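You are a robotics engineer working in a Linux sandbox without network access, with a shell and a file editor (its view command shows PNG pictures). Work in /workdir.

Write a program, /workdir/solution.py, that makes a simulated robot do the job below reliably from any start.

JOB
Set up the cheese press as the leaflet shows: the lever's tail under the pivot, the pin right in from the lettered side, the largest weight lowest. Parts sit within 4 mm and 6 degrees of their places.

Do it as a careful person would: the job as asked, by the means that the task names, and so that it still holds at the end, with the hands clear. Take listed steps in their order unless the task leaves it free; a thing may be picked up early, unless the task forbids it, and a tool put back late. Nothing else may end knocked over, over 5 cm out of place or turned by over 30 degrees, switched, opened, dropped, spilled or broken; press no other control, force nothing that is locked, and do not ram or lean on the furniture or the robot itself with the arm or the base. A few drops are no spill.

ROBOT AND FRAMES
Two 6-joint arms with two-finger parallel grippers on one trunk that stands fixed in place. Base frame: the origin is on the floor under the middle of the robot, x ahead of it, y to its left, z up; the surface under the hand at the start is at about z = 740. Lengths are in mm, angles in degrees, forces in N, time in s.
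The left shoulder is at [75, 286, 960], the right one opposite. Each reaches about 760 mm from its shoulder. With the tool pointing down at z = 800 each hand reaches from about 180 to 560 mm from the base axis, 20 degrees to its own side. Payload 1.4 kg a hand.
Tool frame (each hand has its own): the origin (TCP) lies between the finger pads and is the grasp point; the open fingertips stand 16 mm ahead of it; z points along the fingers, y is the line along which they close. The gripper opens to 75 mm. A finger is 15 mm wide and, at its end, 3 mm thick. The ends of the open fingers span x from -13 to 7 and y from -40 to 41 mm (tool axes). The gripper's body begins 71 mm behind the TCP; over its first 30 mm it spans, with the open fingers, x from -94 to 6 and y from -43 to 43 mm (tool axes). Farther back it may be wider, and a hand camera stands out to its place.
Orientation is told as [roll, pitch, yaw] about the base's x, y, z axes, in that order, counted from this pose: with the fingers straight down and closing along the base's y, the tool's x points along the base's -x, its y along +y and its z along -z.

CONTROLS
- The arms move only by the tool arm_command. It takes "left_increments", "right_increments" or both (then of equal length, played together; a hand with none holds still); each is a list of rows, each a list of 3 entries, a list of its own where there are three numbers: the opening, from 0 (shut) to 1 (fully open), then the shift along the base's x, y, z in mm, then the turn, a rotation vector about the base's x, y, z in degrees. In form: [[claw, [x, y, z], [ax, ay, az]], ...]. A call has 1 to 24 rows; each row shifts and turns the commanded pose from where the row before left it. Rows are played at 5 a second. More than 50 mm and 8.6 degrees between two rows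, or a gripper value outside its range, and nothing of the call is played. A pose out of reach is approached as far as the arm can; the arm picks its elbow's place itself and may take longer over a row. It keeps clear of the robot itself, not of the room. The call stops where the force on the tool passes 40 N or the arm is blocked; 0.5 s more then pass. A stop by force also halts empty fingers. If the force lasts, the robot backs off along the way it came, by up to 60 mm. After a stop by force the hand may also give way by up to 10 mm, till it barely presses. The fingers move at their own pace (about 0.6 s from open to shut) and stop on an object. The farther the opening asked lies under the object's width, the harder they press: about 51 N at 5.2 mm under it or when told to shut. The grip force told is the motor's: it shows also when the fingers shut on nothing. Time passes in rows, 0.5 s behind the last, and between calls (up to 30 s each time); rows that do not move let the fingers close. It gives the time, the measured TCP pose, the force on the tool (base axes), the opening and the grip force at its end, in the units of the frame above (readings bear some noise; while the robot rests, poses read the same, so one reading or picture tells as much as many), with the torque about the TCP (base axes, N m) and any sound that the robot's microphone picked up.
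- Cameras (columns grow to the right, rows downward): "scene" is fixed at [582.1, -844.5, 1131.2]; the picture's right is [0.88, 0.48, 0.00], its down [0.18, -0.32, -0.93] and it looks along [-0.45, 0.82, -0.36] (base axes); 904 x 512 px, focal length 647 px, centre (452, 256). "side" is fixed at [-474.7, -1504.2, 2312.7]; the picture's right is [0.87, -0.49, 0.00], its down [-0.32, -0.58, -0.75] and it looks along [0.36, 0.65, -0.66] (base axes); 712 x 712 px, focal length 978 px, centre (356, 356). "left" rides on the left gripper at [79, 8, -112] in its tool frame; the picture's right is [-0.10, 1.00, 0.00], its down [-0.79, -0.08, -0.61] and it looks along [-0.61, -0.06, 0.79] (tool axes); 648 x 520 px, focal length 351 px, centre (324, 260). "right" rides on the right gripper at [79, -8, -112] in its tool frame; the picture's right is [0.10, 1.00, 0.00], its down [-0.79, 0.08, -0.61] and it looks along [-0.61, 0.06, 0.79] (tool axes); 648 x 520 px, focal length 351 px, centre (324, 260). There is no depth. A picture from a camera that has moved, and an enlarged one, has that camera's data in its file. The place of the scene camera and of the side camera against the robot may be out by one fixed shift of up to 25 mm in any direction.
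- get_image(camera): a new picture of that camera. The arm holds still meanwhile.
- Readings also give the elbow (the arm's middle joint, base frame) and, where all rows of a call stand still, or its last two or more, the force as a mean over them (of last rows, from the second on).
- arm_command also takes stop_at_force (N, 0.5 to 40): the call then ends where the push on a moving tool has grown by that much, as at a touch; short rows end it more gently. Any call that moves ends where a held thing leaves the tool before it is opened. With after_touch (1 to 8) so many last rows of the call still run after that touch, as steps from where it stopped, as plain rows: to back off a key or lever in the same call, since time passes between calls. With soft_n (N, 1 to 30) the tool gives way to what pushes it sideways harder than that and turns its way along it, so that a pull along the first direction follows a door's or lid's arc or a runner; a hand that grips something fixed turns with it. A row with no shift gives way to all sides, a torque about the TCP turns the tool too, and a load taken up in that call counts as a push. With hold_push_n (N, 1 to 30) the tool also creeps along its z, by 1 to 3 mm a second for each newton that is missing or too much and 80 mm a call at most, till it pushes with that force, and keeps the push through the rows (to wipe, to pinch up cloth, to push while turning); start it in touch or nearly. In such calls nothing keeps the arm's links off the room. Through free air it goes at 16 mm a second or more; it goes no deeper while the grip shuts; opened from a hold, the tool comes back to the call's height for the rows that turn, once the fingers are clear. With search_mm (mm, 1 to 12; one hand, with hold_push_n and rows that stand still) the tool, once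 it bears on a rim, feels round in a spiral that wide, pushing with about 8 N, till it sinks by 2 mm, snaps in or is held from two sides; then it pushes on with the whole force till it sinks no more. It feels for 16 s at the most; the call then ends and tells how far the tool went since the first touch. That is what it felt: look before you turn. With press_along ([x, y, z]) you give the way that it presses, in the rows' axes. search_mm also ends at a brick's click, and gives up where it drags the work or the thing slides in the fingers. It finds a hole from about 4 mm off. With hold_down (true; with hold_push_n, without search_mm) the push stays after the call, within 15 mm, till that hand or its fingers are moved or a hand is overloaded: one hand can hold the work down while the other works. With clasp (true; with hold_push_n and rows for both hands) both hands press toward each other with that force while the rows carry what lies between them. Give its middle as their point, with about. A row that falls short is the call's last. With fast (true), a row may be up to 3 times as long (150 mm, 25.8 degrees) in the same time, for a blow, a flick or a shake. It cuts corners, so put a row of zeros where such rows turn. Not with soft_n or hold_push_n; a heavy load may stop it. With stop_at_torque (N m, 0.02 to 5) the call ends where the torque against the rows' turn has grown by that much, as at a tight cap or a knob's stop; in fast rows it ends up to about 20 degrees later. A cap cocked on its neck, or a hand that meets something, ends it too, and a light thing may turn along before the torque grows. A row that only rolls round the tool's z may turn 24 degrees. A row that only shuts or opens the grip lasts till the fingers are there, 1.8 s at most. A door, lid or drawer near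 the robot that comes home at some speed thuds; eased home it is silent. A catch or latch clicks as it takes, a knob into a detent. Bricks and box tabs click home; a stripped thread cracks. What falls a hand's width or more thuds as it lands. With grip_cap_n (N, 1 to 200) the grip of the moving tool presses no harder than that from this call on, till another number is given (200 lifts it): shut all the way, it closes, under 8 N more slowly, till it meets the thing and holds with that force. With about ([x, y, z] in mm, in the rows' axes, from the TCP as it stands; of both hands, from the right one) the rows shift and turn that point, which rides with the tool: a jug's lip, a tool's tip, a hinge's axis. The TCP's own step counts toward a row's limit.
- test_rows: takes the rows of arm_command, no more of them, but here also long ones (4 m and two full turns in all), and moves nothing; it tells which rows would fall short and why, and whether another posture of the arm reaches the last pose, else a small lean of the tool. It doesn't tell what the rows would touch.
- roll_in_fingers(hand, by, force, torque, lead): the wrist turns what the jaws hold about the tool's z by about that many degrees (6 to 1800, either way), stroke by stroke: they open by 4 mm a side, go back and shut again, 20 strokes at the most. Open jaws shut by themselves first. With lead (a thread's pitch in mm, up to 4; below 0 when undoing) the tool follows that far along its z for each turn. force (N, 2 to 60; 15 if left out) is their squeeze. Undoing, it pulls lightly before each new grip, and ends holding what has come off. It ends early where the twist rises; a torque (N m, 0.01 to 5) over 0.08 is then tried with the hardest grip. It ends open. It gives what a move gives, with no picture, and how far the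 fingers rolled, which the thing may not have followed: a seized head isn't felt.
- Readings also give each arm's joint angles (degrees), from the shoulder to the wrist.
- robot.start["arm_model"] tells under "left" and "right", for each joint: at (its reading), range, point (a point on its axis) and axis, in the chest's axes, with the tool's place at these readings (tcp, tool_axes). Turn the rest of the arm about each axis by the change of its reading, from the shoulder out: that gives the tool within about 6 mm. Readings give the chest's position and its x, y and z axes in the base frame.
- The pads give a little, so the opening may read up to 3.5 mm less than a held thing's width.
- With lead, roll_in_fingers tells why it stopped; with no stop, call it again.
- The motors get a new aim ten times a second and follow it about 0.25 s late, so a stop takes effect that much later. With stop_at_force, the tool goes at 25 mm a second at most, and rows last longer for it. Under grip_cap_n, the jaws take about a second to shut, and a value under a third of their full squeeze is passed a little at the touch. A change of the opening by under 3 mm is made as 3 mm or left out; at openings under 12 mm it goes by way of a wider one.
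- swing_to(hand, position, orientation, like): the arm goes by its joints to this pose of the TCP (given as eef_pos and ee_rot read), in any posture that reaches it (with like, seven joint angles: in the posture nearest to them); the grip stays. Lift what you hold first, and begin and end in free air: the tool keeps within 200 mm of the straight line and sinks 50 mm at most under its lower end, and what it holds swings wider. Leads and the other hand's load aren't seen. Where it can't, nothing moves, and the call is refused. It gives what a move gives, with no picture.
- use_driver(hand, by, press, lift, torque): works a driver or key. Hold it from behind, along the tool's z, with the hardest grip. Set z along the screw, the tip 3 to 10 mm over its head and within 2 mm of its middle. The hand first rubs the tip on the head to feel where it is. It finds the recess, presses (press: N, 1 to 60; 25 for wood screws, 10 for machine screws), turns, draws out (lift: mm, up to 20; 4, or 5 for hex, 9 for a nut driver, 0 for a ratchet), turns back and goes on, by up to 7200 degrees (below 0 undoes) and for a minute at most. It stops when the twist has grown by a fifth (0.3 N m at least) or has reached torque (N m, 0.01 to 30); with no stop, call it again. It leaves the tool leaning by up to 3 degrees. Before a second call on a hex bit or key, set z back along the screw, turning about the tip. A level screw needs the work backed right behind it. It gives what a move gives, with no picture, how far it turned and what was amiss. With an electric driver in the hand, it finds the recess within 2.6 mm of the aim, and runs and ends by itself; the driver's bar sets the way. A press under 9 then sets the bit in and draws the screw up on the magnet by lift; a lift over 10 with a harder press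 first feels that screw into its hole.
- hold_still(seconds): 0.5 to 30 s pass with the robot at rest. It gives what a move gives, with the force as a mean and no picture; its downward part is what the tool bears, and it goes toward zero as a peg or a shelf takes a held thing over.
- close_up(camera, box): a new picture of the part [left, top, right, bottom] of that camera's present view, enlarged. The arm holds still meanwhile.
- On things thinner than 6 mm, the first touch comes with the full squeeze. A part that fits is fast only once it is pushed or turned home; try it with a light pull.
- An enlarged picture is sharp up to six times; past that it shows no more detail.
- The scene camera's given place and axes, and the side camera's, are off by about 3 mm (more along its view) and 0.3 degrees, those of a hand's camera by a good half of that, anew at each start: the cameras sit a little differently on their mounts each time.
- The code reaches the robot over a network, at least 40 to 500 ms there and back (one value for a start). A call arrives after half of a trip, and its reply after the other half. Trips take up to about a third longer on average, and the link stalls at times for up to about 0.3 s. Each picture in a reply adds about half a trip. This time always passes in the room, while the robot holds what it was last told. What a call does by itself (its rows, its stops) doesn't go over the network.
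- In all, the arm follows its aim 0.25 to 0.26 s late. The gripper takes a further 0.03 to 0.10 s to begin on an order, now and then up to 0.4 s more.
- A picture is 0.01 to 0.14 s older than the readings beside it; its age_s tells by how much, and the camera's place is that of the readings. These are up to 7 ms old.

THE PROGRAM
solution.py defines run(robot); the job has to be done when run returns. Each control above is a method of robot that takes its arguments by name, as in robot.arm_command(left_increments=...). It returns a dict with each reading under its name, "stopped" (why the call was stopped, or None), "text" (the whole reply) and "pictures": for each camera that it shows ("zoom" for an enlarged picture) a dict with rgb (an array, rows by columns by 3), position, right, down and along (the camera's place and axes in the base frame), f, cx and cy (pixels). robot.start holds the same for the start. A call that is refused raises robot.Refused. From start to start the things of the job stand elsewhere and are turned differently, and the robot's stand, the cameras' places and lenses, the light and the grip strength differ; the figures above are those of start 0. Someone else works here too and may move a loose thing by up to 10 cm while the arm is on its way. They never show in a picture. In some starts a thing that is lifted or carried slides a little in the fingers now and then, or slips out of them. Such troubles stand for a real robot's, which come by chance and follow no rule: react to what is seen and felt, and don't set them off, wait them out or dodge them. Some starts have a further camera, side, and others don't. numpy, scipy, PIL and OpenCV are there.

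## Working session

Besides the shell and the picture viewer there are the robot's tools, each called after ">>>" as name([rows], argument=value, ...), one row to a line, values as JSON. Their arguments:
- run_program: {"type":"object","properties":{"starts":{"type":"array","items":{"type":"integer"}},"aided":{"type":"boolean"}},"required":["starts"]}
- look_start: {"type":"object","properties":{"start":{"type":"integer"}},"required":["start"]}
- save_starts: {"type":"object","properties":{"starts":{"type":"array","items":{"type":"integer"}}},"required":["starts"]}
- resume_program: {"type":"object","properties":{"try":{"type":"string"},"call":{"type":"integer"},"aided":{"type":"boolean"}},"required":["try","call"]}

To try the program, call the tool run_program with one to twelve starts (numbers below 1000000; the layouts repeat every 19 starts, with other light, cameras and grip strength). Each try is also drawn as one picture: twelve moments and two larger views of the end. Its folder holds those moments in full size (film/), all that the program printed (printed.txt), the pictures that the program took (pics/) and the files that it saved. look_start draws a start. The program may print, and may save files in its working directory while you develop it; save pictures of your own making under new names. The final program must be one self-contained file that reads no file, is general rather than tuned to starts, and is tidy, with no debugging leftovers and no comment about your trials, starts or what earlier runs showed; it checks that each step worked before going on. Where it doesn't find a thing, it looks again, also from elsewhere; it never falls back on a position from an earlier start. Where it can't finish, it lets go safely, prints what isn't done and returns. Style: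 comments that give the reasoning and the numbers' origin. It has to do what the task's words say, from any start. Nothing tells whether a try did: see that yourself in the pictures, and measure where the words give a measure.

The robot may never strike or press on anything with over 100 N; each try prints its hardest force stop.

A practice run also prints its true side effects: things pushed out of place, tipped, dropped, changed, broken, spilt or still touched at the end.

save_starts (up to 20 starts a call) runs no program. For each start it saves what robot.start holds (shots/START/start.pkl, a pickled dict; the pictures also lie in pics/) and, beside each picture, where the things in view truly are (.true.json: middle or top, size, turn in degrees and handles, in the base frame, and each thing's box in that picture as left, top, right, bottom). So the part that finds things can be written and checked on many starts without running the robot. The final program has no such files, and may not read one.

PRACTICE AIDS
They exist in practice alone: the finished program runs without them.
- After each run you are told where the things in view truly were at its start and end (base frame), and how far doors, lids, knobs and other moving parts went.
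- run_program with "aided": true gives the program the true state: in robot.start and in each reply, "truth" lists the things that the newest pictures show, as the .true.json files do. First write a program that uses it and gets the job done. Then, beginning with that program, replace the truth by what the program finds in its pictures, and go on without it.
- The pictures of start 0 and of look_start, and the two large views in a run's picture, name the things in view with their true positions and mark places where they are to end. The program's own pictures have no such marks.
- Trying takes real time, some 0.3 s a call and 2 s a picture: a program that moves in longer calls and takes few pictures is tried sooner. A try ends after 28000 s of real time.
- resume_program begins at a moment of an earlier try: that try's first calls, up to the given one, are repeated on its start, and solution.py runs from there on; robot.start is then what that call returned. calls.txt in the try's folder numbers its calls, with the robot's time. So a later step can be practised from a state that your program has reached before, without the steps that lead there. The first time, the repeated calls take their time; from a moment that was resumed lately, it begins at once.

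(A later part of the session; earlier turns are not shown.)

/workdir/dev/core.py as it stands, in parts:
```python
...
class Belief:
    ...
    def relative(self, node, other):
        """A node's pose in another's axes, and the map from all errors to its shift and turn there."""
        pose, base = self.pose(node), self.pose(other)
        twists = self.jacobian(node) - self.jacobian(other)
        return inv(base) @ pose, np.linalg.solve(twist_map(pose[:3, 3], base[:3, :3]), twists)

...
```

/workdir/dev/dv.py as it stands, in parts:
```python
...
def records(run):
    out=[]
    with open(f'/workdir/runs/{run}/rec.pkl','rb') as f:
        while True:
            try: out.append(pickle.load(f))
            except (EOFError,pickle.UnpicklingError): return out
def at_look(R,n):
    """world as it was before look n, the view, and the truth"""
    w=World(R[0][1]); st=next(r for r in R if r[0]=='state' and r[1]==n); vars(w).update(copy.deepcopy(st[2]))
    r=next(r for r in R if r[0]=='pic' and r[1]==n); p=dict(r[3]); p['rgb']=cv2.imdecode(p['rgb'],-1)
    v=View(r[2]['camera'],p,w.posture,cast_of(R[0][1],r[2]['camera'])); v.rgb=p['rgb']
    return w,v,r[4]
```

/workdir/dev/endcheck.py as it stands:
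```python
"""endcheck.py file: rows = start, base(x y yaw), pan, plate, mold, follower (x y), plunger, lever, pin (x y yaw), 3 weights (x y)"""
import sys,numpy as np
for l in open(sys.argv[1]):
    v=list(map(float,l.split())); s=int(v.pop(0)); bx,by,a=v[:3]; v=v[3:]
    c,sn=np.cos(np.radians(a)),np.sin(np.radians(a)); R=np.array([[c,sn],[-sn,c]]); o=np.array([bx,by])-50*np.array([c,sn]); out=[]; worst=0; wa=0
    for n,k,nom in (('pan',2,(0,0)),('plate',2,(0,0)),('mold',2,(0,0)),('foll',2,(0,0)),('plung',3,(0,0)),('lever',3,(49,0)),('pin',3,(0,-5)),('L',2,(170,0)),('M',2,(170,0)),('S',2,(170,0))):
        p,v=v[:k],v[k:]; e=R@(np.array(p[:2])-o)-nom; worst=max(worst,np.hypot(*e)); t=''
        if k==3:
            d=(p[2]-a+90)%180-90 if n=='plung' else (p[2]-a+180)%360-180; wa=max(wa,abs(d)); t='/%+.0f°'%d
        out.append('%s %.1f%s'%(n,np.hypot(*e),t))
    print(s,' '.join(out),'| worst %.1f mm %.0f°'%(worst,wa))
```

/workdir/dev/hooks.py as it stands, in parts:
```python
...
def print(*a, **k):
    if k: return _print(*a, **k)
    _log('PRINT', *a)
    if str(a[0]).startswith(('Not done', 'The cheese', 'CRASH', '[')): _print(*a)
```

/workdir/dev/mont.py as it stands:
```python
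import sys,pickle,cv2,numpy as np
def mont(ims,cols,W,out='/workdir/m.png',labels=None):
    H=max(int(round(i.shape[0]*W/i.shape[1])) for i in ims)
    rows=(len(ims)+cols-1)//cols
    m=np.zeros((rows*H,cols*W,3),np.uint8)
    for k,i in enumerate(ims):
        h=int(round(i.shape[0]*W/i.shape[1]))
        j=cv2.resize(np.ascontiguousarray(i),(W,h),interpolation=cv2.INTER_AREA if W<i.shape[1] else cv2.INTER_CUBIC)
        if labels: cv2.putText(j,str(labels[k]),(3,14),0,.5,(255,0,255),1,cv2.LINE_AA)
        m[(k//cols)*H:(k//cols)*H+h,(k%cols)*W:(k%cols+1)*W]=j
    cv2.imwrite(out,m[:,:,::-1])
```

```bash
cd /workdir/dev; cat > t120.py <<'EOF'
from dv import *
np.set_printoptions(suppress=True,precision=1,linewidth=200)
R=records('039_start2019'); ims=[]
for n in (392,398,490):
    w,v,T=at_look(R,n); ims.append(cv2.resize(v.rgb,(648,int(648*v.rgb.shape[0]/v.rgb.shape[1]))))
    p=w.relative('pin','base')[0]; print(n,'pin axis in base',p[:3,0]*57.3,p[:3,3])
pad=lambda a: np.vstack([a,np.zeros((520-len(a),648,3),np.uint8)])
cv2.imwrite('/workdir/m.png',np.hstack([pad(i) for i in ims])[...,::-1])
import re
for l in open('/workdir/runs/039_start2019/log.txt'):
    m=re.match(r'\s*\d+\s+[\d.]+ c(\d+)',l)
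    if m and 600<int(m[1])<712 and ('==' in l or 'LEFT' in l or 'HOME' in l or 'fault' in l): print(l[:150].rstrip())
EOF
OMP_NUM_THREADS=1 python3 t120.py
```

```text
392 pin axis in base [ 0.3 57.2  2.7] [  1.  -17.9 150.7]
398 pin axis in base [ 1.  57.2  2.2] [  1.5 -18.2 150.5]
490 pin axis in base [ 0.5 57.3  0.1] [  2.3 -18.7 149.7]
2928 977.4 c607    LEFT plunger true [ 2.  -0.8 88. ] est-true [0.6 0.3 0.3]
2937 981.2 c610    fault plunger 1.15 [ 2.1 -0.6 -0.7] [-0.1  0.  -0.1]
2937 981.2 c610    HOME plunger true [ 2.  -0.8 88. ] est-true [1.1 0.1 0.1] turn [-0.1  0.  -0.1]
2937 981.2 c610 == take pin
2974 1010.2 c622 == bring pin
3087 1060.8 c657    LEFT pin true [  0.8 -17.8 150. ] est-true [ 2.2 -0.8  0.3]
3104 1073.2 c664    HOME pin true [  0.8 -17.8 150. ] est-true [ 1.4 -0.6 -0.2] turn [-20.7 -23.5  85.6]
3104 1073.2 c664    fault lever 2.01 [ 3.1 -1.5 -1.5] [ 0.6  0.6 -0.3]
3104 1073.2 c664    fault lever 2.01 [ 3.1 -1.5 -1.5] [ 0.6  0.6 -0.3]
3104 1073.2 c664 == take lever
3141 1105.6 c677 == push lever 14
3223 1131.1 c698    LEFT lever true [  1.   -0.9 137. ] est-true [-0.4  1.   2.2]
3236 1139.0 c704    HOME lever true [  1.   -0.9 137. ] est-true [0.4 0.9 2.4] turn [0.6 0.8 0.3]
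3236 1139.0 c704 == take large weight
```

View /workdir/m.png

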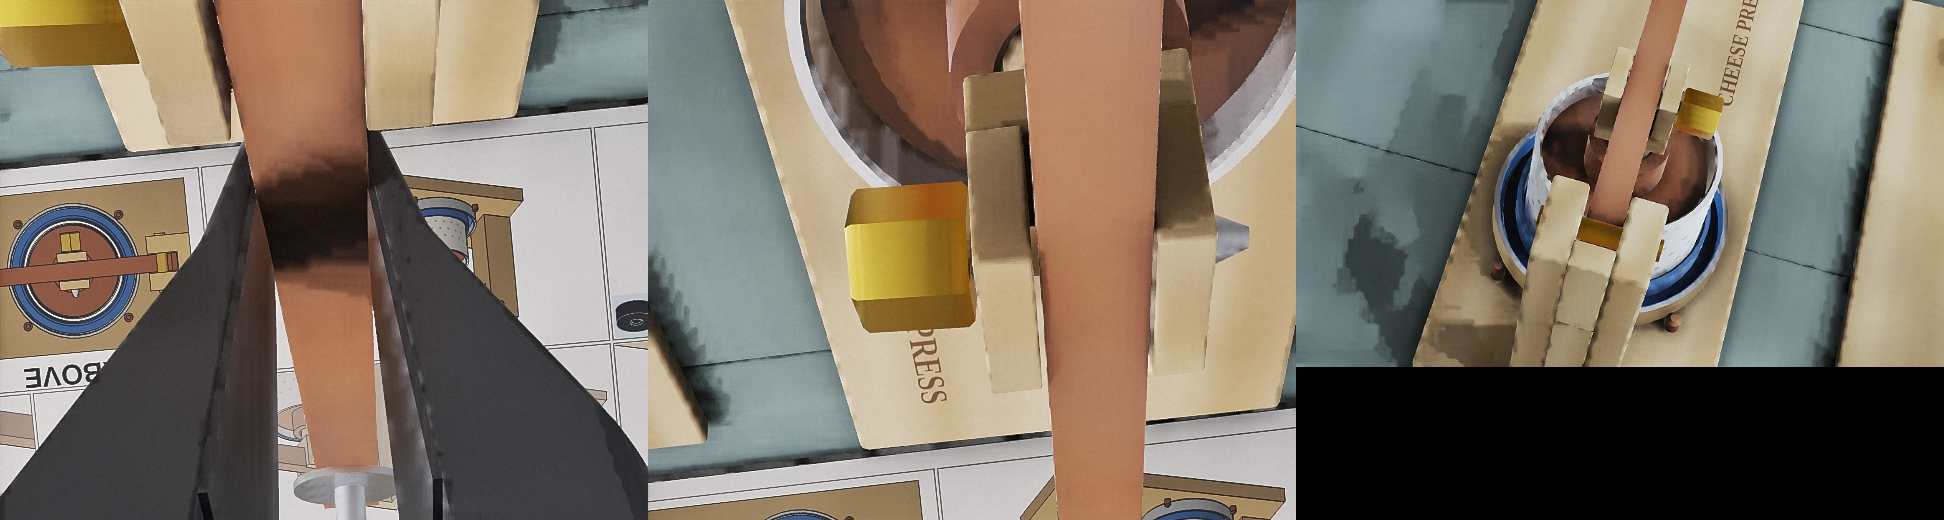

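```bash
cd /workdir; cmp solution.py final_v15.py && echo same
```

```text
same
```

>>> run_program(starts=[4009,4010,4011,4012,4013,4014,4015,4016,4017,4018,4019,4020])

```text
start 4009: the program ran to its end; ended at 1166 s after 654 calls; force stops 0; side effects: none; picture: runs/040_start4009/film.png
truly, at the start (base frame, mm): cheese press base middle [330.0, -42.0, 832.0], turned -87.0 degrees; whey pan middle [222.0, 231.0, 759.0], turned -88.0 degrees; draining plate middle [376.0, 237.0, 760.0], turned -88.0 degrees; cheese mold middle [212.0, -296.0, 784.0], turned -31.0 degrees; curd follower middle [335.0, -305.0, 768.0], turned -90.0 degrees; forked plunger middle [420.0, -305.0, 788.0], turned -90.0 degrees; press lever middle [292.0, 349.0, 787.0], turned 2.0 degrees; plunger pin middle [207.0, -417.0, 759.0], turned -90.0 degrees; large iron weight middle [285.0, -417.0, 757.0], turned -90.0 degrees; medium iron weight middle [355.0, -417.0, 757.0], turned -90.0 degrees; small iron weight middle [459.0, -382.0, 756.0], turned 131.0 degrees; cheese press parts board middle [305.0, -355.0, 752.0], turned -90.0 degrees; cheese press parts board middle [295.0, 264.0, 749.0], turned -88.0 degrees; cheese press leaflet middle [581.0, -13.0, 873.0], turned -90.0 degrees; blue t-shirt middle [485.0, -616.0, 768.0], its own corners (two of the hem, then the upper outer ends) [[422.0, -598.0, 742.0], [451.0, -685.0, 742.0], [481.0, -712.0, 741.0], [441.0, -534.0, 741.0]], the middle of its top edge [585.0, -637.0, 742.0], 20% lying open
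truly, at the end (base frame, mm): cheese press base middle [330.0, -42.0, 832.0], turned -87.0 degrees; whey pan middle [327.0, 8.0, 771.0], turned -104.0 degrees; draining plate middle [328.0, 9.0, 776.0], turned -131.0 degrees; cheese mold middle [329.0, 10.0, 805.0], turned -110.0 degrees; curd follower middle [328.0, 10.0, 833.0], turned -124.0 degrees; forked plunger middle [328.0, 10.0, 865.0], turned 93.0 degrees; press lever middle [330.0, -41.0, 913.0], turned -87.0 degrees; plunger pin middle [321.0, 9.0, 889.0], turned -92.0 degrees; large iron weight middle [336.0, -162.0, 907.0], turned 179.0 degrees; medium iron weight middle [336.0, -163.0, 921.0], turned 169.0 degrees; small iron weight middle [336.0, -163.0, 935.0], turned -128.0 degrees; cheese press parts board middle [305.0, -355.0, 752.0], turned -90.0 degrees; cheese press parts board middle [296.0, 264.0, 749.0], turned -88.0 degrees; blue t-shirt middle [485.0, -616.0, 768.0], its own corners (two of the hem, then the upper outer ends) [[422.0, -598.0, 742.0], [451.0, -685.0, 742.0], [481.0, -712.0, 741.0], [441.0, -534.0, 741.0]], the middle of its top edge [585.0, -637.0, 742.0], 20% lying open
follower: the right arm stopped short (stopped in row 5 (right hand): the held thing left the tool; the commanded pose is now the measured one)
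large weight: the right arm stopped short (stopped in row 8 (right hand): the held thing left the tool; the commanded pose is now the measured one)
The cheese press is set up.

start 4010: the program ran to its end; ended at 914 s after 503 calls; force stops 0; side effects: none; picture: runs/040_start4010/film.png
truly, at the start (base frame, mm): cheese press base middle [448.0, 54.0, 832.0], turned -99.0 degrees; whey pan middle [374.0, 327.0, 759.0], turned -90.0 degrees; draining plate middle [519.0, 340.0, 760.0], turned -84.0 degrees; cheese mold middle [338.0, -193.0, 784.0], turned 87.0 degrees; curd follower middle [485.0, -205.0, 768.0], turned -90.0 degrees; forked plunger middle [570.0, -205.0, 788.0], turned -90.0 degrees; press lever middle [449.0, 441.0, 787.0], turned 0.0 degrees; plunger pin middle [357.0, -317.0, 759.0], turned -90.0 degrees; large iron weight middle [435.0, -317.0, 757.0], turned -90.0 degrees; medium iron weight middle [505.0, -317.0, 757.0], turned -90.0 degrees; small iron weight middle [574.0, -307.0, 757.0], turned -99.0 degrees; cheese press parts board middle [449.0, 356.0, 749.0], turned -90.0 degrees; cheese press parts board middle [455.0, -255.0, 752.0], turned -90.0 degrees; blue t-shirt middle [635.0, -516.0, 768.0], its own corners (two of the hem, then the upper outer ends) [[572.0, -498.0, 742.0], [601.0, -585.0, 742.0], [631.0, -612.0, 741.0], [591.0, -434.0, 741.0]], the middle of its top edge [735.0, -537.0, 742.0], 20% lying open; cheese press leaflet middle [732.0, 56.0, 873.0], turned -91.0 degrees
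truly, at the end (base frame, mm): cheese press base middle [396.0, 35.0, 832.0], turned -97.0 degrees; whey pan middle [402.0, 85.0, 771.0], turned 171.0 degrees; draining plate middle [403.0, 84.0, 776.0], turned 118.0 degrees; cheese mold middle [403.0, 85.0, 805.0], turned 109.0 degrees; curd follower middle [403.0, 86.0, 833.0], turned -83.0 degrees; forked plunger middle [403.0, 85.0, 865.0], turned -97.0 degrees; press lever middle [396.0, 35.0, 913.0], turned -97.0 degrees; plunger pin middle [397.0, 86.0, 889.0], turned -98.0 degrees; large iron weight middle [382.0, -84.0, 907.0], turned -143.0 degrees; medium iron weight middle [382.0, -84.0, 921.0], turned -172.0 degrees; small iron weight middle [381.0, -85.0, 935.0], turned 44.0 degrees; cheese press parts board middle [449.0, 356.0, 749.0], turned -90.0 degrees; cheese press parts board middle [455.0, -255.0, 752.0], turned -90.0 degrees; blue t-shirt middle [635.0, -516.0, 768.0], its own corners (two of the hem, then the upper outer ends) [[572.0, -498.0, 742.0], [601.0, -585.0, 742.0], [631.0, -612.0, 741.0], [591.0, -434.0, 741.0]], the middle of its top edge [735.0, -537.0, 742.0], 20% lying open
The cheese press is set up.

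start 4011: the program ran to its end; ended at 1187 s after 638 calls; force stops 0; side effects: none; picture: runs/040_start4011/film.png
truly, at the start (base frame, mm): cheese press base middle [506.0, -51.0, 832.0], turned -88.0 degrees; whey pan middle [419.0, 237.0, 759.0], turned -92.0 degrees; draining plate middle [574.0, 232.0, 760.0], turned -92.0 degrees; cheese mold middle [391.0, -301.0, 784.0], turned 35.0 degrees; curd follower middle [551.0, -282.0, 768.0], turned 108.0 degrees; forked plunger middle [650.0, -343.0, 788.0], turned -26.0 degrees; press lever middle [497.0, 350.0, 787.0], turned -2.0 degrees; plunger pin middle [407.0, -417.0, 759.0], turned -90.0 degrees; large iron weight middle [485.0, -417.0, 757.0], turned -90.0 degrees; medium iron weight middle [555.0, -417.0, 757.0], turned -90.0 degrees; small iron weight middle [644.0, -435.0, 757.0], turned 148.0 degrees; cheese press parts board middle [495.0, 265.0, 749.0], turned -92.0 degrees; cheese press parts board middle [505.0, -355.0, 752.0], turned -90.0 degrees
truly, at the end (base frame, mm): cheese press base middle [506.0, -51.0, 832.0], turned -88.0 degrees; whey pan middle [504.0, 0.0, 771.0], turned -58.0 degrees; draining plate middle [504.0, 0.0, 776.0], turned -60.0 degrees; cheese mold middle [505.0, 0.0, 805.0], turned 56.0 degrees; curd follower middle [505.0, 1.0, 833.0], turned 110.0 degrees; forked plunger middle [505.0, 0.0, 865.0], turned 93.0 degrees; press lever middle [507.0, -50.0, 913.0], turned -88.0 degrees; plunger pin middle [499.0, 0.0, 889.0], turned -91.0 degrees; large iron weight middle [511.0, -172.0, 907.0], turned -88.0 degrees; medium iron weight middle [510.0, -172.0, 921.0], turned -148.0 degrees; small iron weight middle [510.0, -171.0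, 935.0], turned -150.0 degrees; cheese press parts board middle [505.0, -355.0, 752.0], turned -90.0 degrees; cheese press parts board middle [495.0, 265.0, 749.0], turned -92.0 degrees
plate: the plate is not where it was
The cheese press is set up.

start 4012: the program ran to its end; ended at 966 s after 588 calls; force stops 0; side effects: none; picture: runs/040_start4012/film.png
truly, at the start (base frame, mm): cheese press base middle [491.0, -71.0, 832.0], turned -5.0 degrees; whey pan middle [386.0, 211.0, 759.0], turned -57.0 degrees; draining plate middle [551.0, 215.0, 760.0], turned -90.0 degrees; cheese mold middle [403.0, -307.0, 784.0], turned -177.0 degrees; curd follower middle [535.0, -305.0, 768.0], turned -90.0 degrees; forked plunger middle [620.0, -305.0, 788.0], turned -90.0 degrees; press lever middle [471.0, 331.0, 787.0], turned 0.0 degrees; plunger pin middle [407.0, -417.0, 759.0], turned -90.0 degrees; large iron weight middle [485.0, -417.0, 757.0], turned -90.0 degrees; medium iron weight middle [555.0, -417.0, 757.0], turned -90.0 degrees; small iron weight middle [632.0, -361.0, 757.0], turned 32.0 degrees; cheese press parts board middle [471.0, 246.0, 749.0], turned -90.0 degrees; cheese press parts board middle [505.0, -355.0, 752.0], turned -90.0 degrees
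truly, at the end (base frame, mm): cheese press base middle [491.0, -71.0, 832.0], turned -5.0 degrees; whey pan middle [442.0, -67.0, 771.0], turned -65.0 degrees; draining plate middle [442.0, -67.0, 776.0], turned -101.0 degrees; cheese mold middle [442.0, -67.0, 805.0], turned -74.0 degrees; curd follower middle [442.0, -66.0, 834.0], turned -50.0 degrees; forked plunger middle [443.0, -67.0, 865.0], turned -5.0 degrees; press lever middle [491.0, -71.0, 913.0], turned -5.0 degrees; plunger pin middle [442.0, -72.0, 889.0], turned -9.0 degrees; large iron weight middle [611.0, -83.0, 907.0], turned -51.0 degrees; medium iron weight middle [611.0, -83.0, 921.0], turned -140.0 degrees; small iron weight middle [611.0, -83.0, 935.0], turned 117.0 degrees; cheese press parts board middle [505.0, -355.0, 752.0], turned -90.0 degrees; cheese press parts board middle [472.0, 246.0, 749.0], turned -90.0 degrees
The cheese press is set up.

start 4013: the program ran to its end; ended at 1312 s after 673 calls; force stops 0; side effects: none; picture: runs/040_start4013/film.png
truly, at the start (base frame, mm): cheese press base middle [438.0, -52.0, 832.0], turned 176.0 degrees; whey pan middle [340.0, 240.0, 759.0], turned -56.0 degrees; draining plate middle [519.0, 223.0, 760.0], turned -99.0 degrees; cheese mold middle [385.0, -268.0, 784.0], turned 88.0 degrees; curd follower middle [487.0, -248.0, 768.0], turned -90.0 degrees; forked plunger middle [572.0, -248.0, 788.0], turned -90.0 degrees; press lever middle [457.0, 349.0, 787.0], turned -9.0 degrees; plunger pin middle [359.0, -359.0, 759.0], turned -90.0 degrees; large iron weight middle [437.0, -359.0, 757.0], turned -90.0 degrees; medium iron weight middle [507.0, -360.0, 757.0], turned -90.0 degrees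; small iron weight middle [567.0, -360.0, 757.0], turned -90.0 degrees; cheese press parts board middle [444.0, 265.0, 749.0], turned -99.0 degrees; cheese press parts board middle [457.0, -298.0, 752.0], turned -90.0 degrees
truly, at the end (base frame, mm): cheese press base middle [438.0, -52.0, 832.0], turned 176.0 degrees; whey pan middle [488.0, -54.0, 771.0], turned -78.0 degrees; draining plate middle [489.0, -55.0, 776.0], turned -73.0 degrees; cheese mold middle [490.0, -55.0, 805.0], turned -146.0 degrees; curd follower middle [489.0, -55.0, 833.0], turned 50.0 degrees; forked plunger middle [489.0, -55.0, 865.0], turned -4.0 degrees; press lever middle [437.0, -51.0, 913.0], turned 176.0 degrees; plunger pin middle [488.0, -48.0, 889.0], turned 175.0 degrees; large iron weight middle [317.0, -43.0, 907.0], turned -154.0 degrees; medium iron weight middle [317.0, -44.0, 921.0], turned 26.0 degrees; small iron weight middle [317.0, -43.0, 935.0], turned 70.0 degrees; cheese press parts board middle [457.0, -298.0, 752.0], turned -90.0 degrees; cheese press parts board middle [444.0, 265.0, 749.0], turned -99.0 degrees
The cheese press is set up.

start 4014: the program ran to its end; ended at 1272 s after 594 calls; force stops 0; side effects: none; picture: runs/040_start4014/film.png
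truly, at the start (base frame, mm): cheese press base middle [446.0, 39.0, 832.0], turned -1.0 degrees; whey pan middle [371.0, 383.0, 759.0], turned -93.0 degrees; draining plate middle [504.0, 275.0, 757.0], turned 174.0 degrees; cheese mold middle [325.0, -166.0, 784.0], turned -12.0 degrees; curd follower middle [485.0, -155.0, 768.0], turned -90.0 degrees; forked plunger middle [570.0, -155.0, 788.0], turned -90.0 degrees; press lever middle [452.0, 494.0, 787.0], turned -3.0 degrees; plunger pin middle [357.0, -267.0, 759.0], turned -90.0 degrees; large iron weight middle [435.0, -267.0, 757.0], turned -90.0 degrees; medium iron weight middle [505.0, -267.0, 757.0], turned -90.0 degrees; small iron weight middle [584.0, -277.0, 757.0], turned -49.0 degrees; cheese press parts board middle [448.0, 409.0, 749.0], turned -93.0 degrees; cheese press parts board middle [455.0, -205.0, 752.0], turned -90.0 degrees; blue t-shirt middle [635.0, -466.0, 768.0], its own corners (two of the hem, then the upper outer ends) [[572.0, -448.0, 742.0], [601.0, -535.0, 742.0], [631.0, -562.0, 741.0], [591.0, -384.0, 741.0]], the middle of its top edge [735.0, -487.0, 742.0], 20% lying open
truly, at the end (base frame, mm): cheese press base middle [446.0, 39.0, 832.0], turned -1.0 degrees; whey pan middle [396.0, 39.0, 771.0], turned -95.0 degrees; draining plate middle [395.0, 39.0, 776.0], turned -26.0 degrees; cheese mold middle [395.0, 40.0, 805.0], turned 39.0 degrees; curd follower middle [396.0, 40.0, 833.0], turned 135.0 degrees; forked plunger middle [396.0, 40.0, 865.0], turned -1.0 degrees; press lever middle [445.0, 39.0, 913.0], turned -1.0 degrees; plunger pin middle [396.0, 34.0, 889.0], turned -13.0 degrees; large iron weight middle [566.0, 38.0, 907.0], turned -136.0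 degrees; medium iron weight middle [566.0, 38.0, 921.0], turned -76.0 degrees; small iron weight middle [568.0, 37.0, 935.0], turned -95.0 degrees; cheese press parts board middle [448.0, 409.0, 749.0], turned -93.0 degrees; cheese press parts board middle [455.0, -205.0, 752.0], turned -90.0 degrees; blue t-shirt middle [635.0, -466.0, 768.0], its own corners (two of the hem, then the upper outer ends) [[572.0, -448.0, 742.0], [601.0, -535.0, 742.0], [631.0, -562.0, 741.0], [591.0, -384.0, 741.0]], the middle of its top edge [735.0, -487.0, 742.0], 20% lying open
The cheese press is set up.

start 4015: the program ran to its end; ended at 1138 s after 599 calls; force stops 0; side effects: none; picture: runs/040_start4015/film.png
truly, at the start (base frame, mm): cheese press base middle [437.0, 53.0, 832.0], turned -169.0 degrees; whey pan middle [369.0, 321.0, 759.0], turned -71.0 degrees; draining plate middle [523.0, 290.0, 760.0], turned 1.0 degrees; cheese mold middle [370.0, -210.0, 784.0], turned -90.0 degrees; curd follower middle [484.0, -188.0, 768.0], turned -111.0 degrees; forked plunger middle [570.0, -205.0, 788.0], turned -90.0 degrees; press lever middle [426.0, 454.0, 787.0], turned 5.0 degrees; plunger pin middle [357.0, -317.0, 759.0], turned -90.0 degrees; large iron weight middle [435.0, -317.0, 757.0], turned -90.0 degrees; medium iron weight middle [505.0, -317.0, 757.0], turned -90.0 degrees; small iron weight middle [594.0, -329.0, 757.0], turned -177.0 degrees; cheese press parts board middle [434.0, 369.0, 749.0], turned -85.0 degrees; cheese press parts board middle [455.0, -255.0, 752.0], turned -90.0 degrees; cheese press leaflet middle [722.0, 107.0, 873.0], turned -90.0 degrees
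truly, at the end (base frame, mm): cheese press base middle [437.0, 53.0, 832.0], turned -169.0 degrees; whey pan middle [486.0, 62.0, 771.0], turned -106.0 degrees; draining plate middle [487.0, 61.0, 776.0], turned -174.0 degrees; cheese mold middle [488.0, 62.0, 805.0], turned -76.0 degrees; curd follower middle [487.0, 62.0, 833.0], turned -25.0 degrees; forked plunger middle [486.0, 62.0, 865.0], turned -170.0 degrees; press lever middle [437.0, 53.0, 913.0], turned -170.0 degrees; plunger pin middle [484.0, 68.0, 889.0], turned -170.0 degrees; large iron weight middle [318.0, 31.0, 907.0], turned -139.0 degrees; medium iron weight middle [319.0, 31.0, 921.0], turned 78.0 degrees; small iron weight middle [318.0, 31.0, 935.0], turned -1.0 degrees; cheese press parts board middle [434.0, 369.0, 749.0], turned -85.0 degrees; cheese press parts board middle [455.0, -255.0, 752.0], turned -90.0 degrees; blue t-shirt middle [635.0, -516.0, 768.0], its own corners (two of the hem, then the upper outer ends) [[572.0, -498.0, 742.0], [601.0, -585.0, 742.0], [631.0, -612.0, 741.0], [591.0, -434.0, 741.0]], the middle of its top edge [735.0, -537.0, 742.0], 20% lying open
plate: the left arm stopped short (stopped in row 15 (left hand): the held thing left the tool; the commanded pose is now the measured one)
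The cheese press is set up.

start 4016: the program ran to its end; ended at 1142 s after 576 calls; force stops 0; side effects: none; picture: runs/040_start4016/film.png
truly, at the start (base frame, mm): cheese press base middle [357.0, -66.0, 832.0], turned -91.0 degrees; whey pan middle [258.0, 232.0, 759.0], turned -94.0 degrees; draining plate middle [413.0, 221.0, 760.0], turned -94.0 degrees; cheese mold middle [270.0, -310.0, 784.0], turned -90.0 degrees; curd follower middle [408.0, -308.0, 768.0], turned 4.0 degrees; forked plunger middle [487.0, -340.0, 788.0], turned -137.0 degrees; press lever middle [341.0, 341.0, 787.0], turned -4.0 degrees; plunger pin middle [257.0, -417.0, 759.0], turned -90.0 degrees; large iron weight middle [335.0, -417.0, 757.0], turned -90.0 degrees; medium iron weight middle [405.0, -417.0, 757.0], turned -90.0 degrees; small iron weight middle [489.0, -425.0, 757.0], turned 147.0 degrees; cheese press parts board middle [355.0, -355.0, 752.0], turned -90.0 degrees; cheese press parts board middle [335.0, 256.0, 749.0], turned -94.0 degrees; cheese press leaflet middle [625.0, -82.0, 873.0], turned -90.0 degrees; blue t-shirt middle [535.0, -616.0, 768.0], its own corners (two of the hem, then the upper outer ends) [[472.0, -598.0, 742.0], [501.0, -685.0, 742.0], [531.0, -712.0, 741.0], [491.0, -534.0, 741.0]], the middle of its top edge [635.0, -637.0, 742.0], 20% lying open
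truly, at the end (base frame, mm): cheese press base middle [357.0, -66.0, 832.0], turned -91.0 degrees; whey pan middle [357.0, -17.0, 771.0], turned 151.0 degrees; draining plate middle [358.0, -17.0, 776.0], turned -72.0 degrees; cheese mold middle [358.0, -17.0, 805.0], turned -82.0 degrees; curd follower middle [357.0, -16.0, 833.0], turned -102.0 degrees; forked plunger middle [357.0, -17.0, 865.0], turned -91.0 degrees; press lever middle [356.0, -67.0, 913.0], turned -91.0 degrees; plunger pin middle [350.0, -17.0, 889.0], turned -97.0 degrees; large iron weight middle [353.0, -188.0, 907.0], turned 167.0 degrees; medium iron weight middle [354.0, -187.0, 921.0], turned 178.0 degrees; small iron weight middle [354.0, -188.0, 935.0], turned -100.0 degrees; cheese press parts board middle [355.0, -355.0, 752.0], turned -90.0 degrees; cheese press parts board middle [335.0, 256.0, 749.0], turned -94.0 degrees; blue t-shirt middle [535.0, -616.0, 768.0], its own corners (two of the hem, then the upper outer ends) [[472.0, -598.0, 742.0], [501.0, -685.0, 742.0], [531.0, -712.0, 741.0], [491.0, -534.0, 741.0]], the middle of its top edge [635.0, -637.0, 742.0], 20% lying open
plate: the left arm stopped short (stopped in row 10 (left hand): the held thing left the tool; the commanded pose is now the measured one)
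The cheese press is set up.

start 4017: the program ran to its end; ended at 1128 s after 601 calls; force stops 0; side effects: none; picture: runs/040_start4017/film.png
truly, at the start (base frame, mm): cheese press base middle [384.0, -50.0, 832.0], turned -90.0 degrees; whey pan middle [267.0, 232.0, 759.0], turned -85.0 degrees; draining plate middle [422.0, 245.0, 760.0], turned -85.0 degrees; cheese mold middle [238.0, -304.0, 784.0], turned -137.0 degrees; curd follower middle [385.0, -305.0, 768.0], turned -90.0 degrees; forked plunger middle [482.0, -355.0, 788.0], turned -55.0 degrees; press lever middle [332.0, 353.0, 787.0], turned 5.0 degrees; plunger pin middle [257.0, -417.0, 759.0], turned -90.0 degrees; large iron weight middle [335.0, -417.0, 757.0], turned -90.0 degrees; medium iron weight middle [405.0, -417.0, 757.0], turned -90.0 degrees; small iron weight middle [478.0, -432.0, 757.0], turned 165.0 degrees; cheese press parts board middle [355.0, -355.0, 752.0], turned -90.0 degrees; cheese press parts board middle [340.0, 268.0, 749.0], turned -85.0 degrees; cheese press leaflet middle [629.0, -38.0, 873.0], turned -93.0 degrees; blue t-shirt middle [535.0, -616.0, 768.0], its own corners (two of the hem, then the upper outer ends) [[472.0, -598.0, 742.0], [501.0, -685.0, 742.0], [531.0, -712.0, 741.0], [491.0, -534.0, 741.0]], the middle of its top edge [635.0, -637.0, 742.0], 20% lying open
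truly, at the end (base frame, mm): cheese press base middle [384.0, -50.0, 832.0], turned -90.0 degrees; whey pan middle [385.0, -1.0, 771.0], turned 163.0 degrees; draining plate middle [383.0, 0.0, 776.0], turned 66.0 degrees; cheese mold middle [383.0, 0.0, 805.0], turned 157.0 degrees; curd follower middle [384.0, 1.0, 833.0], turned 179.0 degrees; forked plunger middle [384.0, 0.0, 865.0], turned 90.0 degrees; press lever middle [384.0, -50.0, 913.0], turned -90.0 degrees; plunger pin middle [378.0, -1.0, 889.0], turned -91.0 degrees; large iron weight middle [384.0, -171.0, 907.0], turned -179.0 degrees; medium iron weight middle [384.0, -172.0, 921.0], turned 164.0 degrees; small iron weight middle [384.0, -171.0, 935.0], turned -43.0 degrees; cheese press parts board middle [355.0, -355.0, 752.0], turned -90.0 degrees; cheese press parts board middle [340.0, 268.0, 749.0], turned -85.0 degrees; blue t-shirt middle [535.0, -616.0, 768.0], its own corners (two of the hem, then the upper outer ends) [[472.0, -598.0, 742.0], [501.0, -685.0, 742.0], [531.0, -712.0, 741.0], [491.0, -534.0, 741.0]], the middle of its top edge [635.0, -637.0, 742.0], 20% lying open
The cheese press is set up.

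start 4018: the program ran to its end; ended at 1174 s after 604 calls; force stops 0; side effects: none; picture: runs/040_start4018/film.png
truly, at the start (base frame, mm): cheese press base middle [430.0, -45.0, 832.0], turned -87.0 degrees; whey pan middle [322.0, 238.0, 759.0], turned -91.0 degrees; draining plate middle [477.0, 236.0, 760.0], turned -91.0 degrees; cheese mold middle [320.0, -310.0, 784.0], turned -90.0 degrees; curd follower middle [435.0, -305.0, 768.0], turned -90.0 degrees; forked plunger middle [528.0, -335.0, 788.0], turned 19.0 degrees; press lever middle [398.0, 352.0, 787.0], turned -1.0 degrees; plunger pin middle [307.0, -417.0, 759.0], turned -90.0 degrees; large iron weight middle [385.0, -417.0, 757.0], turned -90.0 degrees; medium iron weight middle [457.0, -404.0, 757.0], turned 77.0 degrees; small iron weight middle [528.0, -413.0, 757.0], turned -94.0 degrees; cheese press parts board middle [405.0, -355.0, 752.0], turned -90.0 degrees; cheese press parts board middle [398.0, 267.0, 749.0], turned -91.0 degrees; cheese press leaflet middle [684.0, -80.0, 873.0], turned -95.0 degrees
truly, at the end (base frame, mm): cheese press base middle [430.0, -45.0, 832.0], turned -87.0 degrees; whey pan middle [426.0, 6.0, 771.0], turned -56.0 degrees; draining plate middle [426.0, 6.0, 776.0], turned -55.0 degrees; cheese mold middle [427.0, 6.0, 805.0], turned -47.0 degrees; curd follower middle [427.0, 6.0, 833.0], turned 153.0 degrees; forked plunger middle [428.0, 6.0, 865.0], turned 94.0 degrees; press lever middle [430.0, -44.0, 913.0], turned -87.0 degrees; plunger pin middle [421.0, 4.0, 889.0], turned -89.0 degrees; large iron weight middle [437.0, -166.0, 907.0], turned -15.0 degrees; medium iron weight middle [437.0, -165.0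, 921.0], turned -145.0 degrees; small iron weight middle [437.0, -165.0, 935.0], turned -16.0 degrees; cheese press parts board middle [405.0, -355.0, 752.0], turned -90.0 degrees; cheese press parts board middle [398.0, 267.0, 749.0], turned -91.0 degrees; blue t-shirt middle [585.0, -616.0, 768.0], its own corners (two of the hem, then the upper outer ends) [[522.0, -598.0, 742.0], [551.0, -685.0, 742.0], [581.0, -712.0, 741.0], [541.0, -534.0, 741.0]], the middle of its top edge [685.0, -637.0, 742.0], 20% lying open
plate: the left arm stopped short (stopped in row 8 (left hand): the held thing left the tool; the commanded pose is now the measured one)
The cheese press is set up.

start 4019: the program ran to its end; ended at 1037 s after 622 calls; force stops 0; side effects: none; picture: runs/040_start4019/film.png
truly, at the start (base frame, mm): cheese press base middle [437.0, 97.0, 832.0], turned 5.0 degrees; whey pan middle [362.0, 285.0, 759.0], turned -90.0 degrees; draining plate middle [518.0, 327.0, 760.0], turned -85.0 degrees; cheese mold middle [333.0, -193.0, 784.0], turned -60.0 degrees; curd follower middle [485.0, -205.0, 768.0], turned -90.0 degrees; forked plunger middle [570.0, -205.0, 788.0], turned -90.0 degrees; press lever middle [428.0, 435.0, 787.0], turned 5.0 degrees; plunger pin middle [357.0, -317.0, 759.0], turned -90.0 degrees; large iron weight middle [435.0, -317.0, 757.0], turned -90.0 degrees; medium iron weight middle [505.0, -317.0, 757.0], turned -90.0 degrees; small iron weight middle [595.0, -269.0, 757.0], turned 168.0 degrees; cheese press parts board middle [436.0, 351.0, 749.0], turned -85.0 degrees; cheese press parts board middle [455.0, -255.0, 752.0], turned -90.0 degrees; blue t-shirt middle [635.0, -516.0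, 768.0], its own corners (two of the hem, then the upper outer ends) [[572.0, -498.0, 742.0], [601.0, -585.0, 742.0], [631.0, -612.0, 741.0], [591.0, -434.0, 741.0]], the middle of its top edge [735.0, -537.0, 742.0], 20% lying open
truly, at the end (base frame, mm): cheese press base middle [438.0, 97.0, 832.0], turned 5.0 degrees; whey pan middle [388.0, 91.0, 771.0], turned -84.0 degrees; draining plate middle [387.0, 91.0, 776.0], turned 41.0 degrees; cheese mold middle [387.0, 92.0, 805.0], turned 116.0 degrees; curd follower middle [386.0, 92.0, 833.0], turned -54.0 degrees; forked plunger middle [387.0, 92.0, 865.0], turned 5.0 degrees; press lever middle [438.0, 96.0, 913.0], turned 5.0 degrees; plunger pin middle [389.0, 86.0, 889.0], turned 2.0 degrees; large iron weight middle [559.0, 106.0, 907.0], turned -130.0 degrees; medium iron weight middle [560.0, 106.0, 921.0], turned -130.0 degrees; small iron weight middle [559.0, 106.0, 935.0], turned 158.0 degrees; cheese press parts board middle [436.0, 351.0, 749.0], turned -85.0 degrees; cheese press parts board middle [455.0, -255.0, 752.0], turned -90.0 degrees
The cheese press is set up.

start 4020: the program ran to its end; ended at 1187 s after 568 calls; force stops 0; side effects: none; picture: runs/040_start4020/film.png
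truly, at the start (base frame, mm): cheese press base middle [385.0, -99.0, 832.0], turned -178.0 degrees; whey pan middle [300.0, 162.0, 759.0], turned -18.0 degrees; draining plate middle [457.0, 193.0, 760.0], turned -91.0 degrees; cheese mold middle [296.0, -289.0, 784.0], turned 139.0 degrees; curd follower middle [435.0, -305.0, 768.0], turned -90.0 degrees; forked plunger middle [545.0, -354.0, 788.0], turned 57.0 degrees; press lever middle [377.0, 309.0, 787.0], turned -1.0 degrees; plunger pin middle [307.0, -417.0, 759.0], turned -90.0 degrees; large iron weight middle [385.0, -417.0, 757.0], turned -90.0 degrees; medium iron weight middle [455.0, -417.0, 757.0], turned -90.0 degrees; small iron weight middle [548.0, -417.0, 757.0], turned -93.0 degrees; cheese press parts board middle [405.0, -355.0, 752.0], turned -90.0 degrees; cheese press parts board middle [377.0, 224.0, 749.0], turned -91.0 degrees; cheese press leaflet middle [688.0, -23.0, 873.0], turned -92.0 degrees
truly, at the end (base frame, mm): cheese press base middle [385.0, -99.0, 832.0], turned -178.0 degrees; whey pan middle [435.0, -96.0, 771.0], turned -77.0 degrees; draining plate middle [435.0, -96.0, 776.0], turned -27.0 degrees; cheese mold middle [436.0, -96.0, 805.0], turned -173.0 degrees; curd follower middle [436.0, -96.0, 833.0], turned 108.0 degrees; forked plunger middle [436.0, -96.0, 865.0], turned 3.0 degrees; press lever middle [385.0, -99.0, 913.0], turned -177.0 degrees; plunger pin middle [435.0, -91.0, 889.0], turned -179.0 degrees; large iron weight middle [265.0, -104.0, 907.0], turned -60.0 degrees; medium iron weight middle [265.0, -104.0, 921.0], turned -44.0 degrees; small iron weight middle [264.0, -104.0, 935.0], turned -75.0 degrees; cheese press parts board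 middle [405.0, -355.0, 752.0], turned -90.0 degrees; cheese press parts board middle [377.0, 224.0, 749.0], turned -91.0 degrees; blue t-shirt middle [585.0, -616.0, 768.0], its own corners (two of the hem, then the upper outer ends) [[522.0, -598.0, 742.0], [551.0, -685.0, 742.0], [581.0, -712.0, 741.0], [541.0, -534.0, 741.0]], the middle of its top edge [685.0, -637.0, 742.0], 20% lying open
medium weight: the medium weight is not where it was
The cheese press is set up.
```

```bash
cd /workdir; cmp solution.py final_v15.py && echo same; cat > dev/end040.txt <<'EOF'
4009 330 -42 -87 327 8 328 9 329 10 328 10 328 10 93 330 -41 -87 321 9 -92 336 -162 336 -163 336 -163
4010 396 35 -97 402 85 403 84 403 85 403 86 403 85 -97 396 35 -97 397 86 -98 382 -84 382 -84 381 -85
4011 506 -51 -88 504 0 504 0 505 0 505 1 505 0 93 507 -50 -88 499 0 -91 511 -172 510 -172 510 -171
4012 491 -71 -5 442 -67 442 -67 442 -67 442 -66 443 -67 -5 491 -71 -5 442 -72 -9 611 -83 611 -83 611 -83
4013 438 -52 176 488 -54 489 -55 490 -55 489 -55 489 -55 -4 437 -51 176 488 -48 175 317 -43 317 -44 317 -43
4014 446 39 -1 396 39 395 39 395 40 396 40 396 40 -1 445 39 -1 396 34 -13 566 38 566 38 568 37
4015 437 53 -169 486 62 487 61 488 62 487 62 486 62 -170 437 53 -170 484 68 -170 318 31 319 31 318 31
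4016 357 -66 -91 357 -17 358 -17 358 -17 357 -16 357 -17 -91 356 -67 -91 350 -17 -97 353 -188 354 -187 354 -188
4017 384 -50 -90 385 -1 383 0 383 0 384 1 384 0 90 384 -50 -90 378 -1 -91 384 -171 384 -172 384 -171
4018 430 -45 -87 426 6 426 6 427 6 427 6 428 6 94 430 -44 -87 421 4 -89 437 -166 437 -165 437 -165
4019 438 97 5 388 91 387 91 387 92 386 92 387 92 5 438 96 5 389 86 2 559 106 560 106 559 106
4020 385 -99 -178 435 -96 435 -96 436 -96 436 -96 436 -96 3 385 -99 -177 435 -91 -179 265 -104 265 -104 264 -104
EOF
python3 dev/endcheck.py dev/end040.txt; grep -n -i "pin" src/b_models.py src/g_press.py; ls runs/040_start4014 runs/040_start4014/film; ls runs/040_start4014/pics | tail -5
```

```text
same
4009 pan 0.4 plate 1.2 mold 2.6 foll 2.2 plung 2.2/+0° lever 0.1/+0° pin 1.9/-5° L 0.3 M 1.2 S 1.2 | worst 2.6 mm 5°
4010 pan 0.4 plate 1.1 mold 1.0 foll 1.6 plung 1.0/+0° lever 1.0/+0° pin 0.8/-1° L 0.6 M 0.6 S 1.0 | worst 1.6 mm 1°
4011 pan 1.1 plate 1.1 mold 1.3 foll 2.2 plung 1.3/+1° lever 1.0/+0° pin 1.2/-3° L 1.3 M 1.1 S 0.2 | worst 2.2 mm 3°
4012 pan 0.9 plate 0.9 mold 0.9 foll 1.0 plung 1.8/+0° lever 1.0/+0° pin 1.3/-4° L 1.6 M 1.6 S 1.6 | worst 1.8 mm 4°
4013 pan 1.5 plate 1.2 mold 2.2 foll 1.2 plung 1.2/+0° lever 2.3/+0° pin 2.5/-1° L 1.4 M 1.3 S 1.4 | worst 2.5 mm 1°
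4014 pan 0.9 plate 1.3 mold 1.0 foll 0.1 plung 0.1/+0° lever 0.0/+0° pin 0.9/-12° L 1.1 M 1.1 S 2.0 | worst 2.0 mm 12°
4015 pan 0.5 plate 1.8 mold 2.0 foll 1.1 plung 0.5/-1° lever 1.0/-1° pin 1.3/-1° L 1.5 M 0.9 S 1.5 | worst 2.0 mm 1°
4016 pan 1.3 plate 1.0 mold 1.0 foll 0.9 plung 1.3/+0° lever 2.2/+0° pin 3.1/-6° L 2.8 M 1.4 S 2.2 | worst 3.1 mm 6°
4017 pan 1.4 plate 1.0 mold 1.0 foll 1.0 plung 0.0/+0° lever 1.0/+0° pin 1.4/-1° L 1.0 M 2.0 S 1.0 | worst 2.0 mm 1°
4018 pan 1.7 plate 1.7 mold 1.1 foll 1.1 plung 1.2/+1° lever 0.1/+0° pin 1.5/-2° L 1.4 M 0.7 S 0.7 | worst 1.7 mm 2°
4019 pan 1.7 plate 2.0 mold 1.4 foll 2.3 plung 1.4/+0° lever 1.4/+0° pin 1.7/-3° L 2.1 M 2.9 S 2.1 | worst 2.9 mm 3°
4020 pan 1.3 plate 1.3 mold 1.6 foll 1.6 plung 1.6/+1° lever 1.0/+1° pin 1.3/-1° L 0.8 M 0.8 S 1.3 | worst 1.6 mm 1°
src/b_models.py:81:def pin_shape():
src/b_models.py:150:          'follower': follower_shape(), 'plunger': plunger_shape(), 'lever': lever_shape(), 'pin': pin_shape(),
src/b_models.py:156:# The blocks on the parts boards that the lever and the pin lie on or between, in the axes of those two.
src/b_models.py:158:         'pin': Shape().box([21, -12, -9], [29, 12, -3.5])}
src/b_models.py:181:           'lever': BROWN, 'pin': BRASS, **{name: IRON for name in WEIGHTS}, 'left board': WOOD,
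src/g_press.py:3:ORDER = ('pan', 'plate', 'mold', 'follower', 'plunger', 'lever', 'pin', *WEIGHTS)     # the leaflet's steps
src/g_press.py:11:PIN_HEIGHT = STACK['plunger'][1] + HOLE[2]
src/g_press.py:20:SUPPORTS = {**{name: STACK[name][0] for name in STACK}, 'lever': 'plunger', 'pin': 'plunger', **dict.fromkeys(WEIGHTS, 'lever')}
src/g_press.py:25:def pinches(place, closing, width, cost=0.0, leans=LEANS, firm=True):
src/g_press.py:43:# Wide parts are taken by their wall.  The lever balances near x = 55, and the pin must be held far back
src/g_press.py:45:GRIPS = {'pan': pinches([0, 60.6, 6.5], Y, 3.2), 'plate': pinches([0, 49.5, 10], Y, 3),
src/g_press.py:46:         'mold': pinches([0, 44.85, 52], Y, 3.7), 'follower': pinches([0, 0, 18], Y, 40),
src/g_press.py:47:         'plunger': pinches([0, 0, 48], Y, 34) + pinches([0, 0, 40], X, 28, 0.7),
src/g_press.py:49:                   for grip in sighted('lever', pinches([x, 0, 10], Y, 16, ((x - 55) / 35) ** 2), 45)],
src/g_press.py:50:         'pin': [grip._replace(firm=abs(grip.pose[2, 0]) < np.sin(np.radians(38))) for x in (-11, -13, -15, -17)
src/g_press.py:51:                 for grip in sighted('pin', pinches([x, 0, -6], Y, 20.8, ((x + 11) / 7) ** 2), 72)],
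src/g_press.py:52:         **{name: pinches([0, 0, 2.5], Y, 2 * radius) for name, radius in WEIGHTS.items()}}
src/g_press.py:56:GRIPS['mold'] += pinches([0, 44.85, 52], Y, 3.7, 0, RIGHTING)
src/g_press.py:58:                     for grip in pinches([0, 0, height], closing, width, 0.7 * closing[0], leans, leans is RIGHTING)]
src/g_press.py:59:GRIPS['lever'] += pinches([SPIKE, 0, 42], X, 8, 4, (55, *RIGHTING), False)
src/g_press.py:61:                   for grip in pinches([x, 0, -4], Y, 24, ((x - 55) / 35) ** 2, (-15, 0, 22, 43), False)]
src/g_press.py:62:# A pin whose head is hemmed in is moved by its shank, with the fingers' backs turned away from the head.
src/g_press.py:63:GRIPS['pin'] += [grip for grip in pinches([18, 0, -6], Y, 6.8, 6, (-29, -22, -15, 0, 22, 37), False) if grip.pose[1, 1] > 0]
src/g_press.py:64:# Poses of the tool, in the base's axes, from which its camera looks across the pin at the pin's head.
src/g_press.py:65:VANTAGES = pinches([0, -17, PIN_HEIGHT + 65], Y, 20) + pinches([0, -17, PIN_HEIGHT + 65], X, 20, 1, (-15, 0, 12, 22))
src/g_press.py:87:    if name == 'pin':
src/g_press.py:89:    return spin(np.arange(0, 360, 15 if name in ROUND else 180 if name == 'plunger' else 360))
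src/g_press.py:94:    if name == 'pin':
src/g_press.py:145:    pull = apply(inv(seat) @ world.pose('base'), AXIS + [SPIKE, 0, PIN_HEIGHT + 62 - depth]) * [1, 1, 0]
src/g_press.py:159:    """Whether a part can no longer be lifted out: the lever holds the plunger down, and the pin holds the lever."""
src/g_press.py:160:    return world.parent.get({'plunger': 'lever', 'lever': 'pin'}.get(name)) == 'plunger'
src/g_press.py:171:    Raised by 7 mm and dipping by 7 degrees, it then slides under the pivot with over 4 mm to spare above and
src/g_press.py:173:    A pinned plunger only tilts at first, so the lever has to go past the middle to draw the follower there.
src/g_press.py:177:    level = frame([place, 0, PIN_HEIGHT])
src/g_press.py:195:def route_pin(world, name):
src/g_press.py:196:    """The pin is aimed at the plunger's hole.
src/g_press.py:198:    Inside, the light plunger follows the pin wherever that strays, so the aim then lies half way to where
src/g_press.py:202:    place = np.array([np.clip(world.relative('lever', 'base')[0][0, 3], -0.5, 2), fork[1, 3], PIN_HEIGHT])
src/g_press.py:210:    route = {'lever': route_lever, 'pin': route_pin}.get(name, route_stack if name in STACK else route_weight)
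src/g_press.py:230:    The pin's taper finds the lever's hole from 3 mm off, so lever and plunger must be nearer along the lever.
src/g_press.py:231:    Across it, the spike strays 1.7 times as far as the middle of the lever.  A pinned lever answers for the
src/g_press.py:239:    allowed = {'plunger': (1.9, 3, 3), 'lever': (1.7, 1.8, 4), 'pin': (1.8, 3.3, 3.3)}.get(name, (3.3, 3.3, 3))
src/g_press.py:243:    axes = [2] if name in ROUND else [0] if name == 'pin' else [0, 2]
runs/040_start4014:
calls.txt
film
film.png
pics
printed.txt
solution.py

runs/040_start4014/film:
00_0s.png
01_47s.png
02_113s.png
03_164s.png
04_230s.png
05_328s.png
06_407s.png
07_564s.png
08_772s.png
09_963s.png
10_1128s.png
11_1272s.png
644_right.png
645_zoom.json
645_zoom.png
648_zoom.json
648_zoom.png
```

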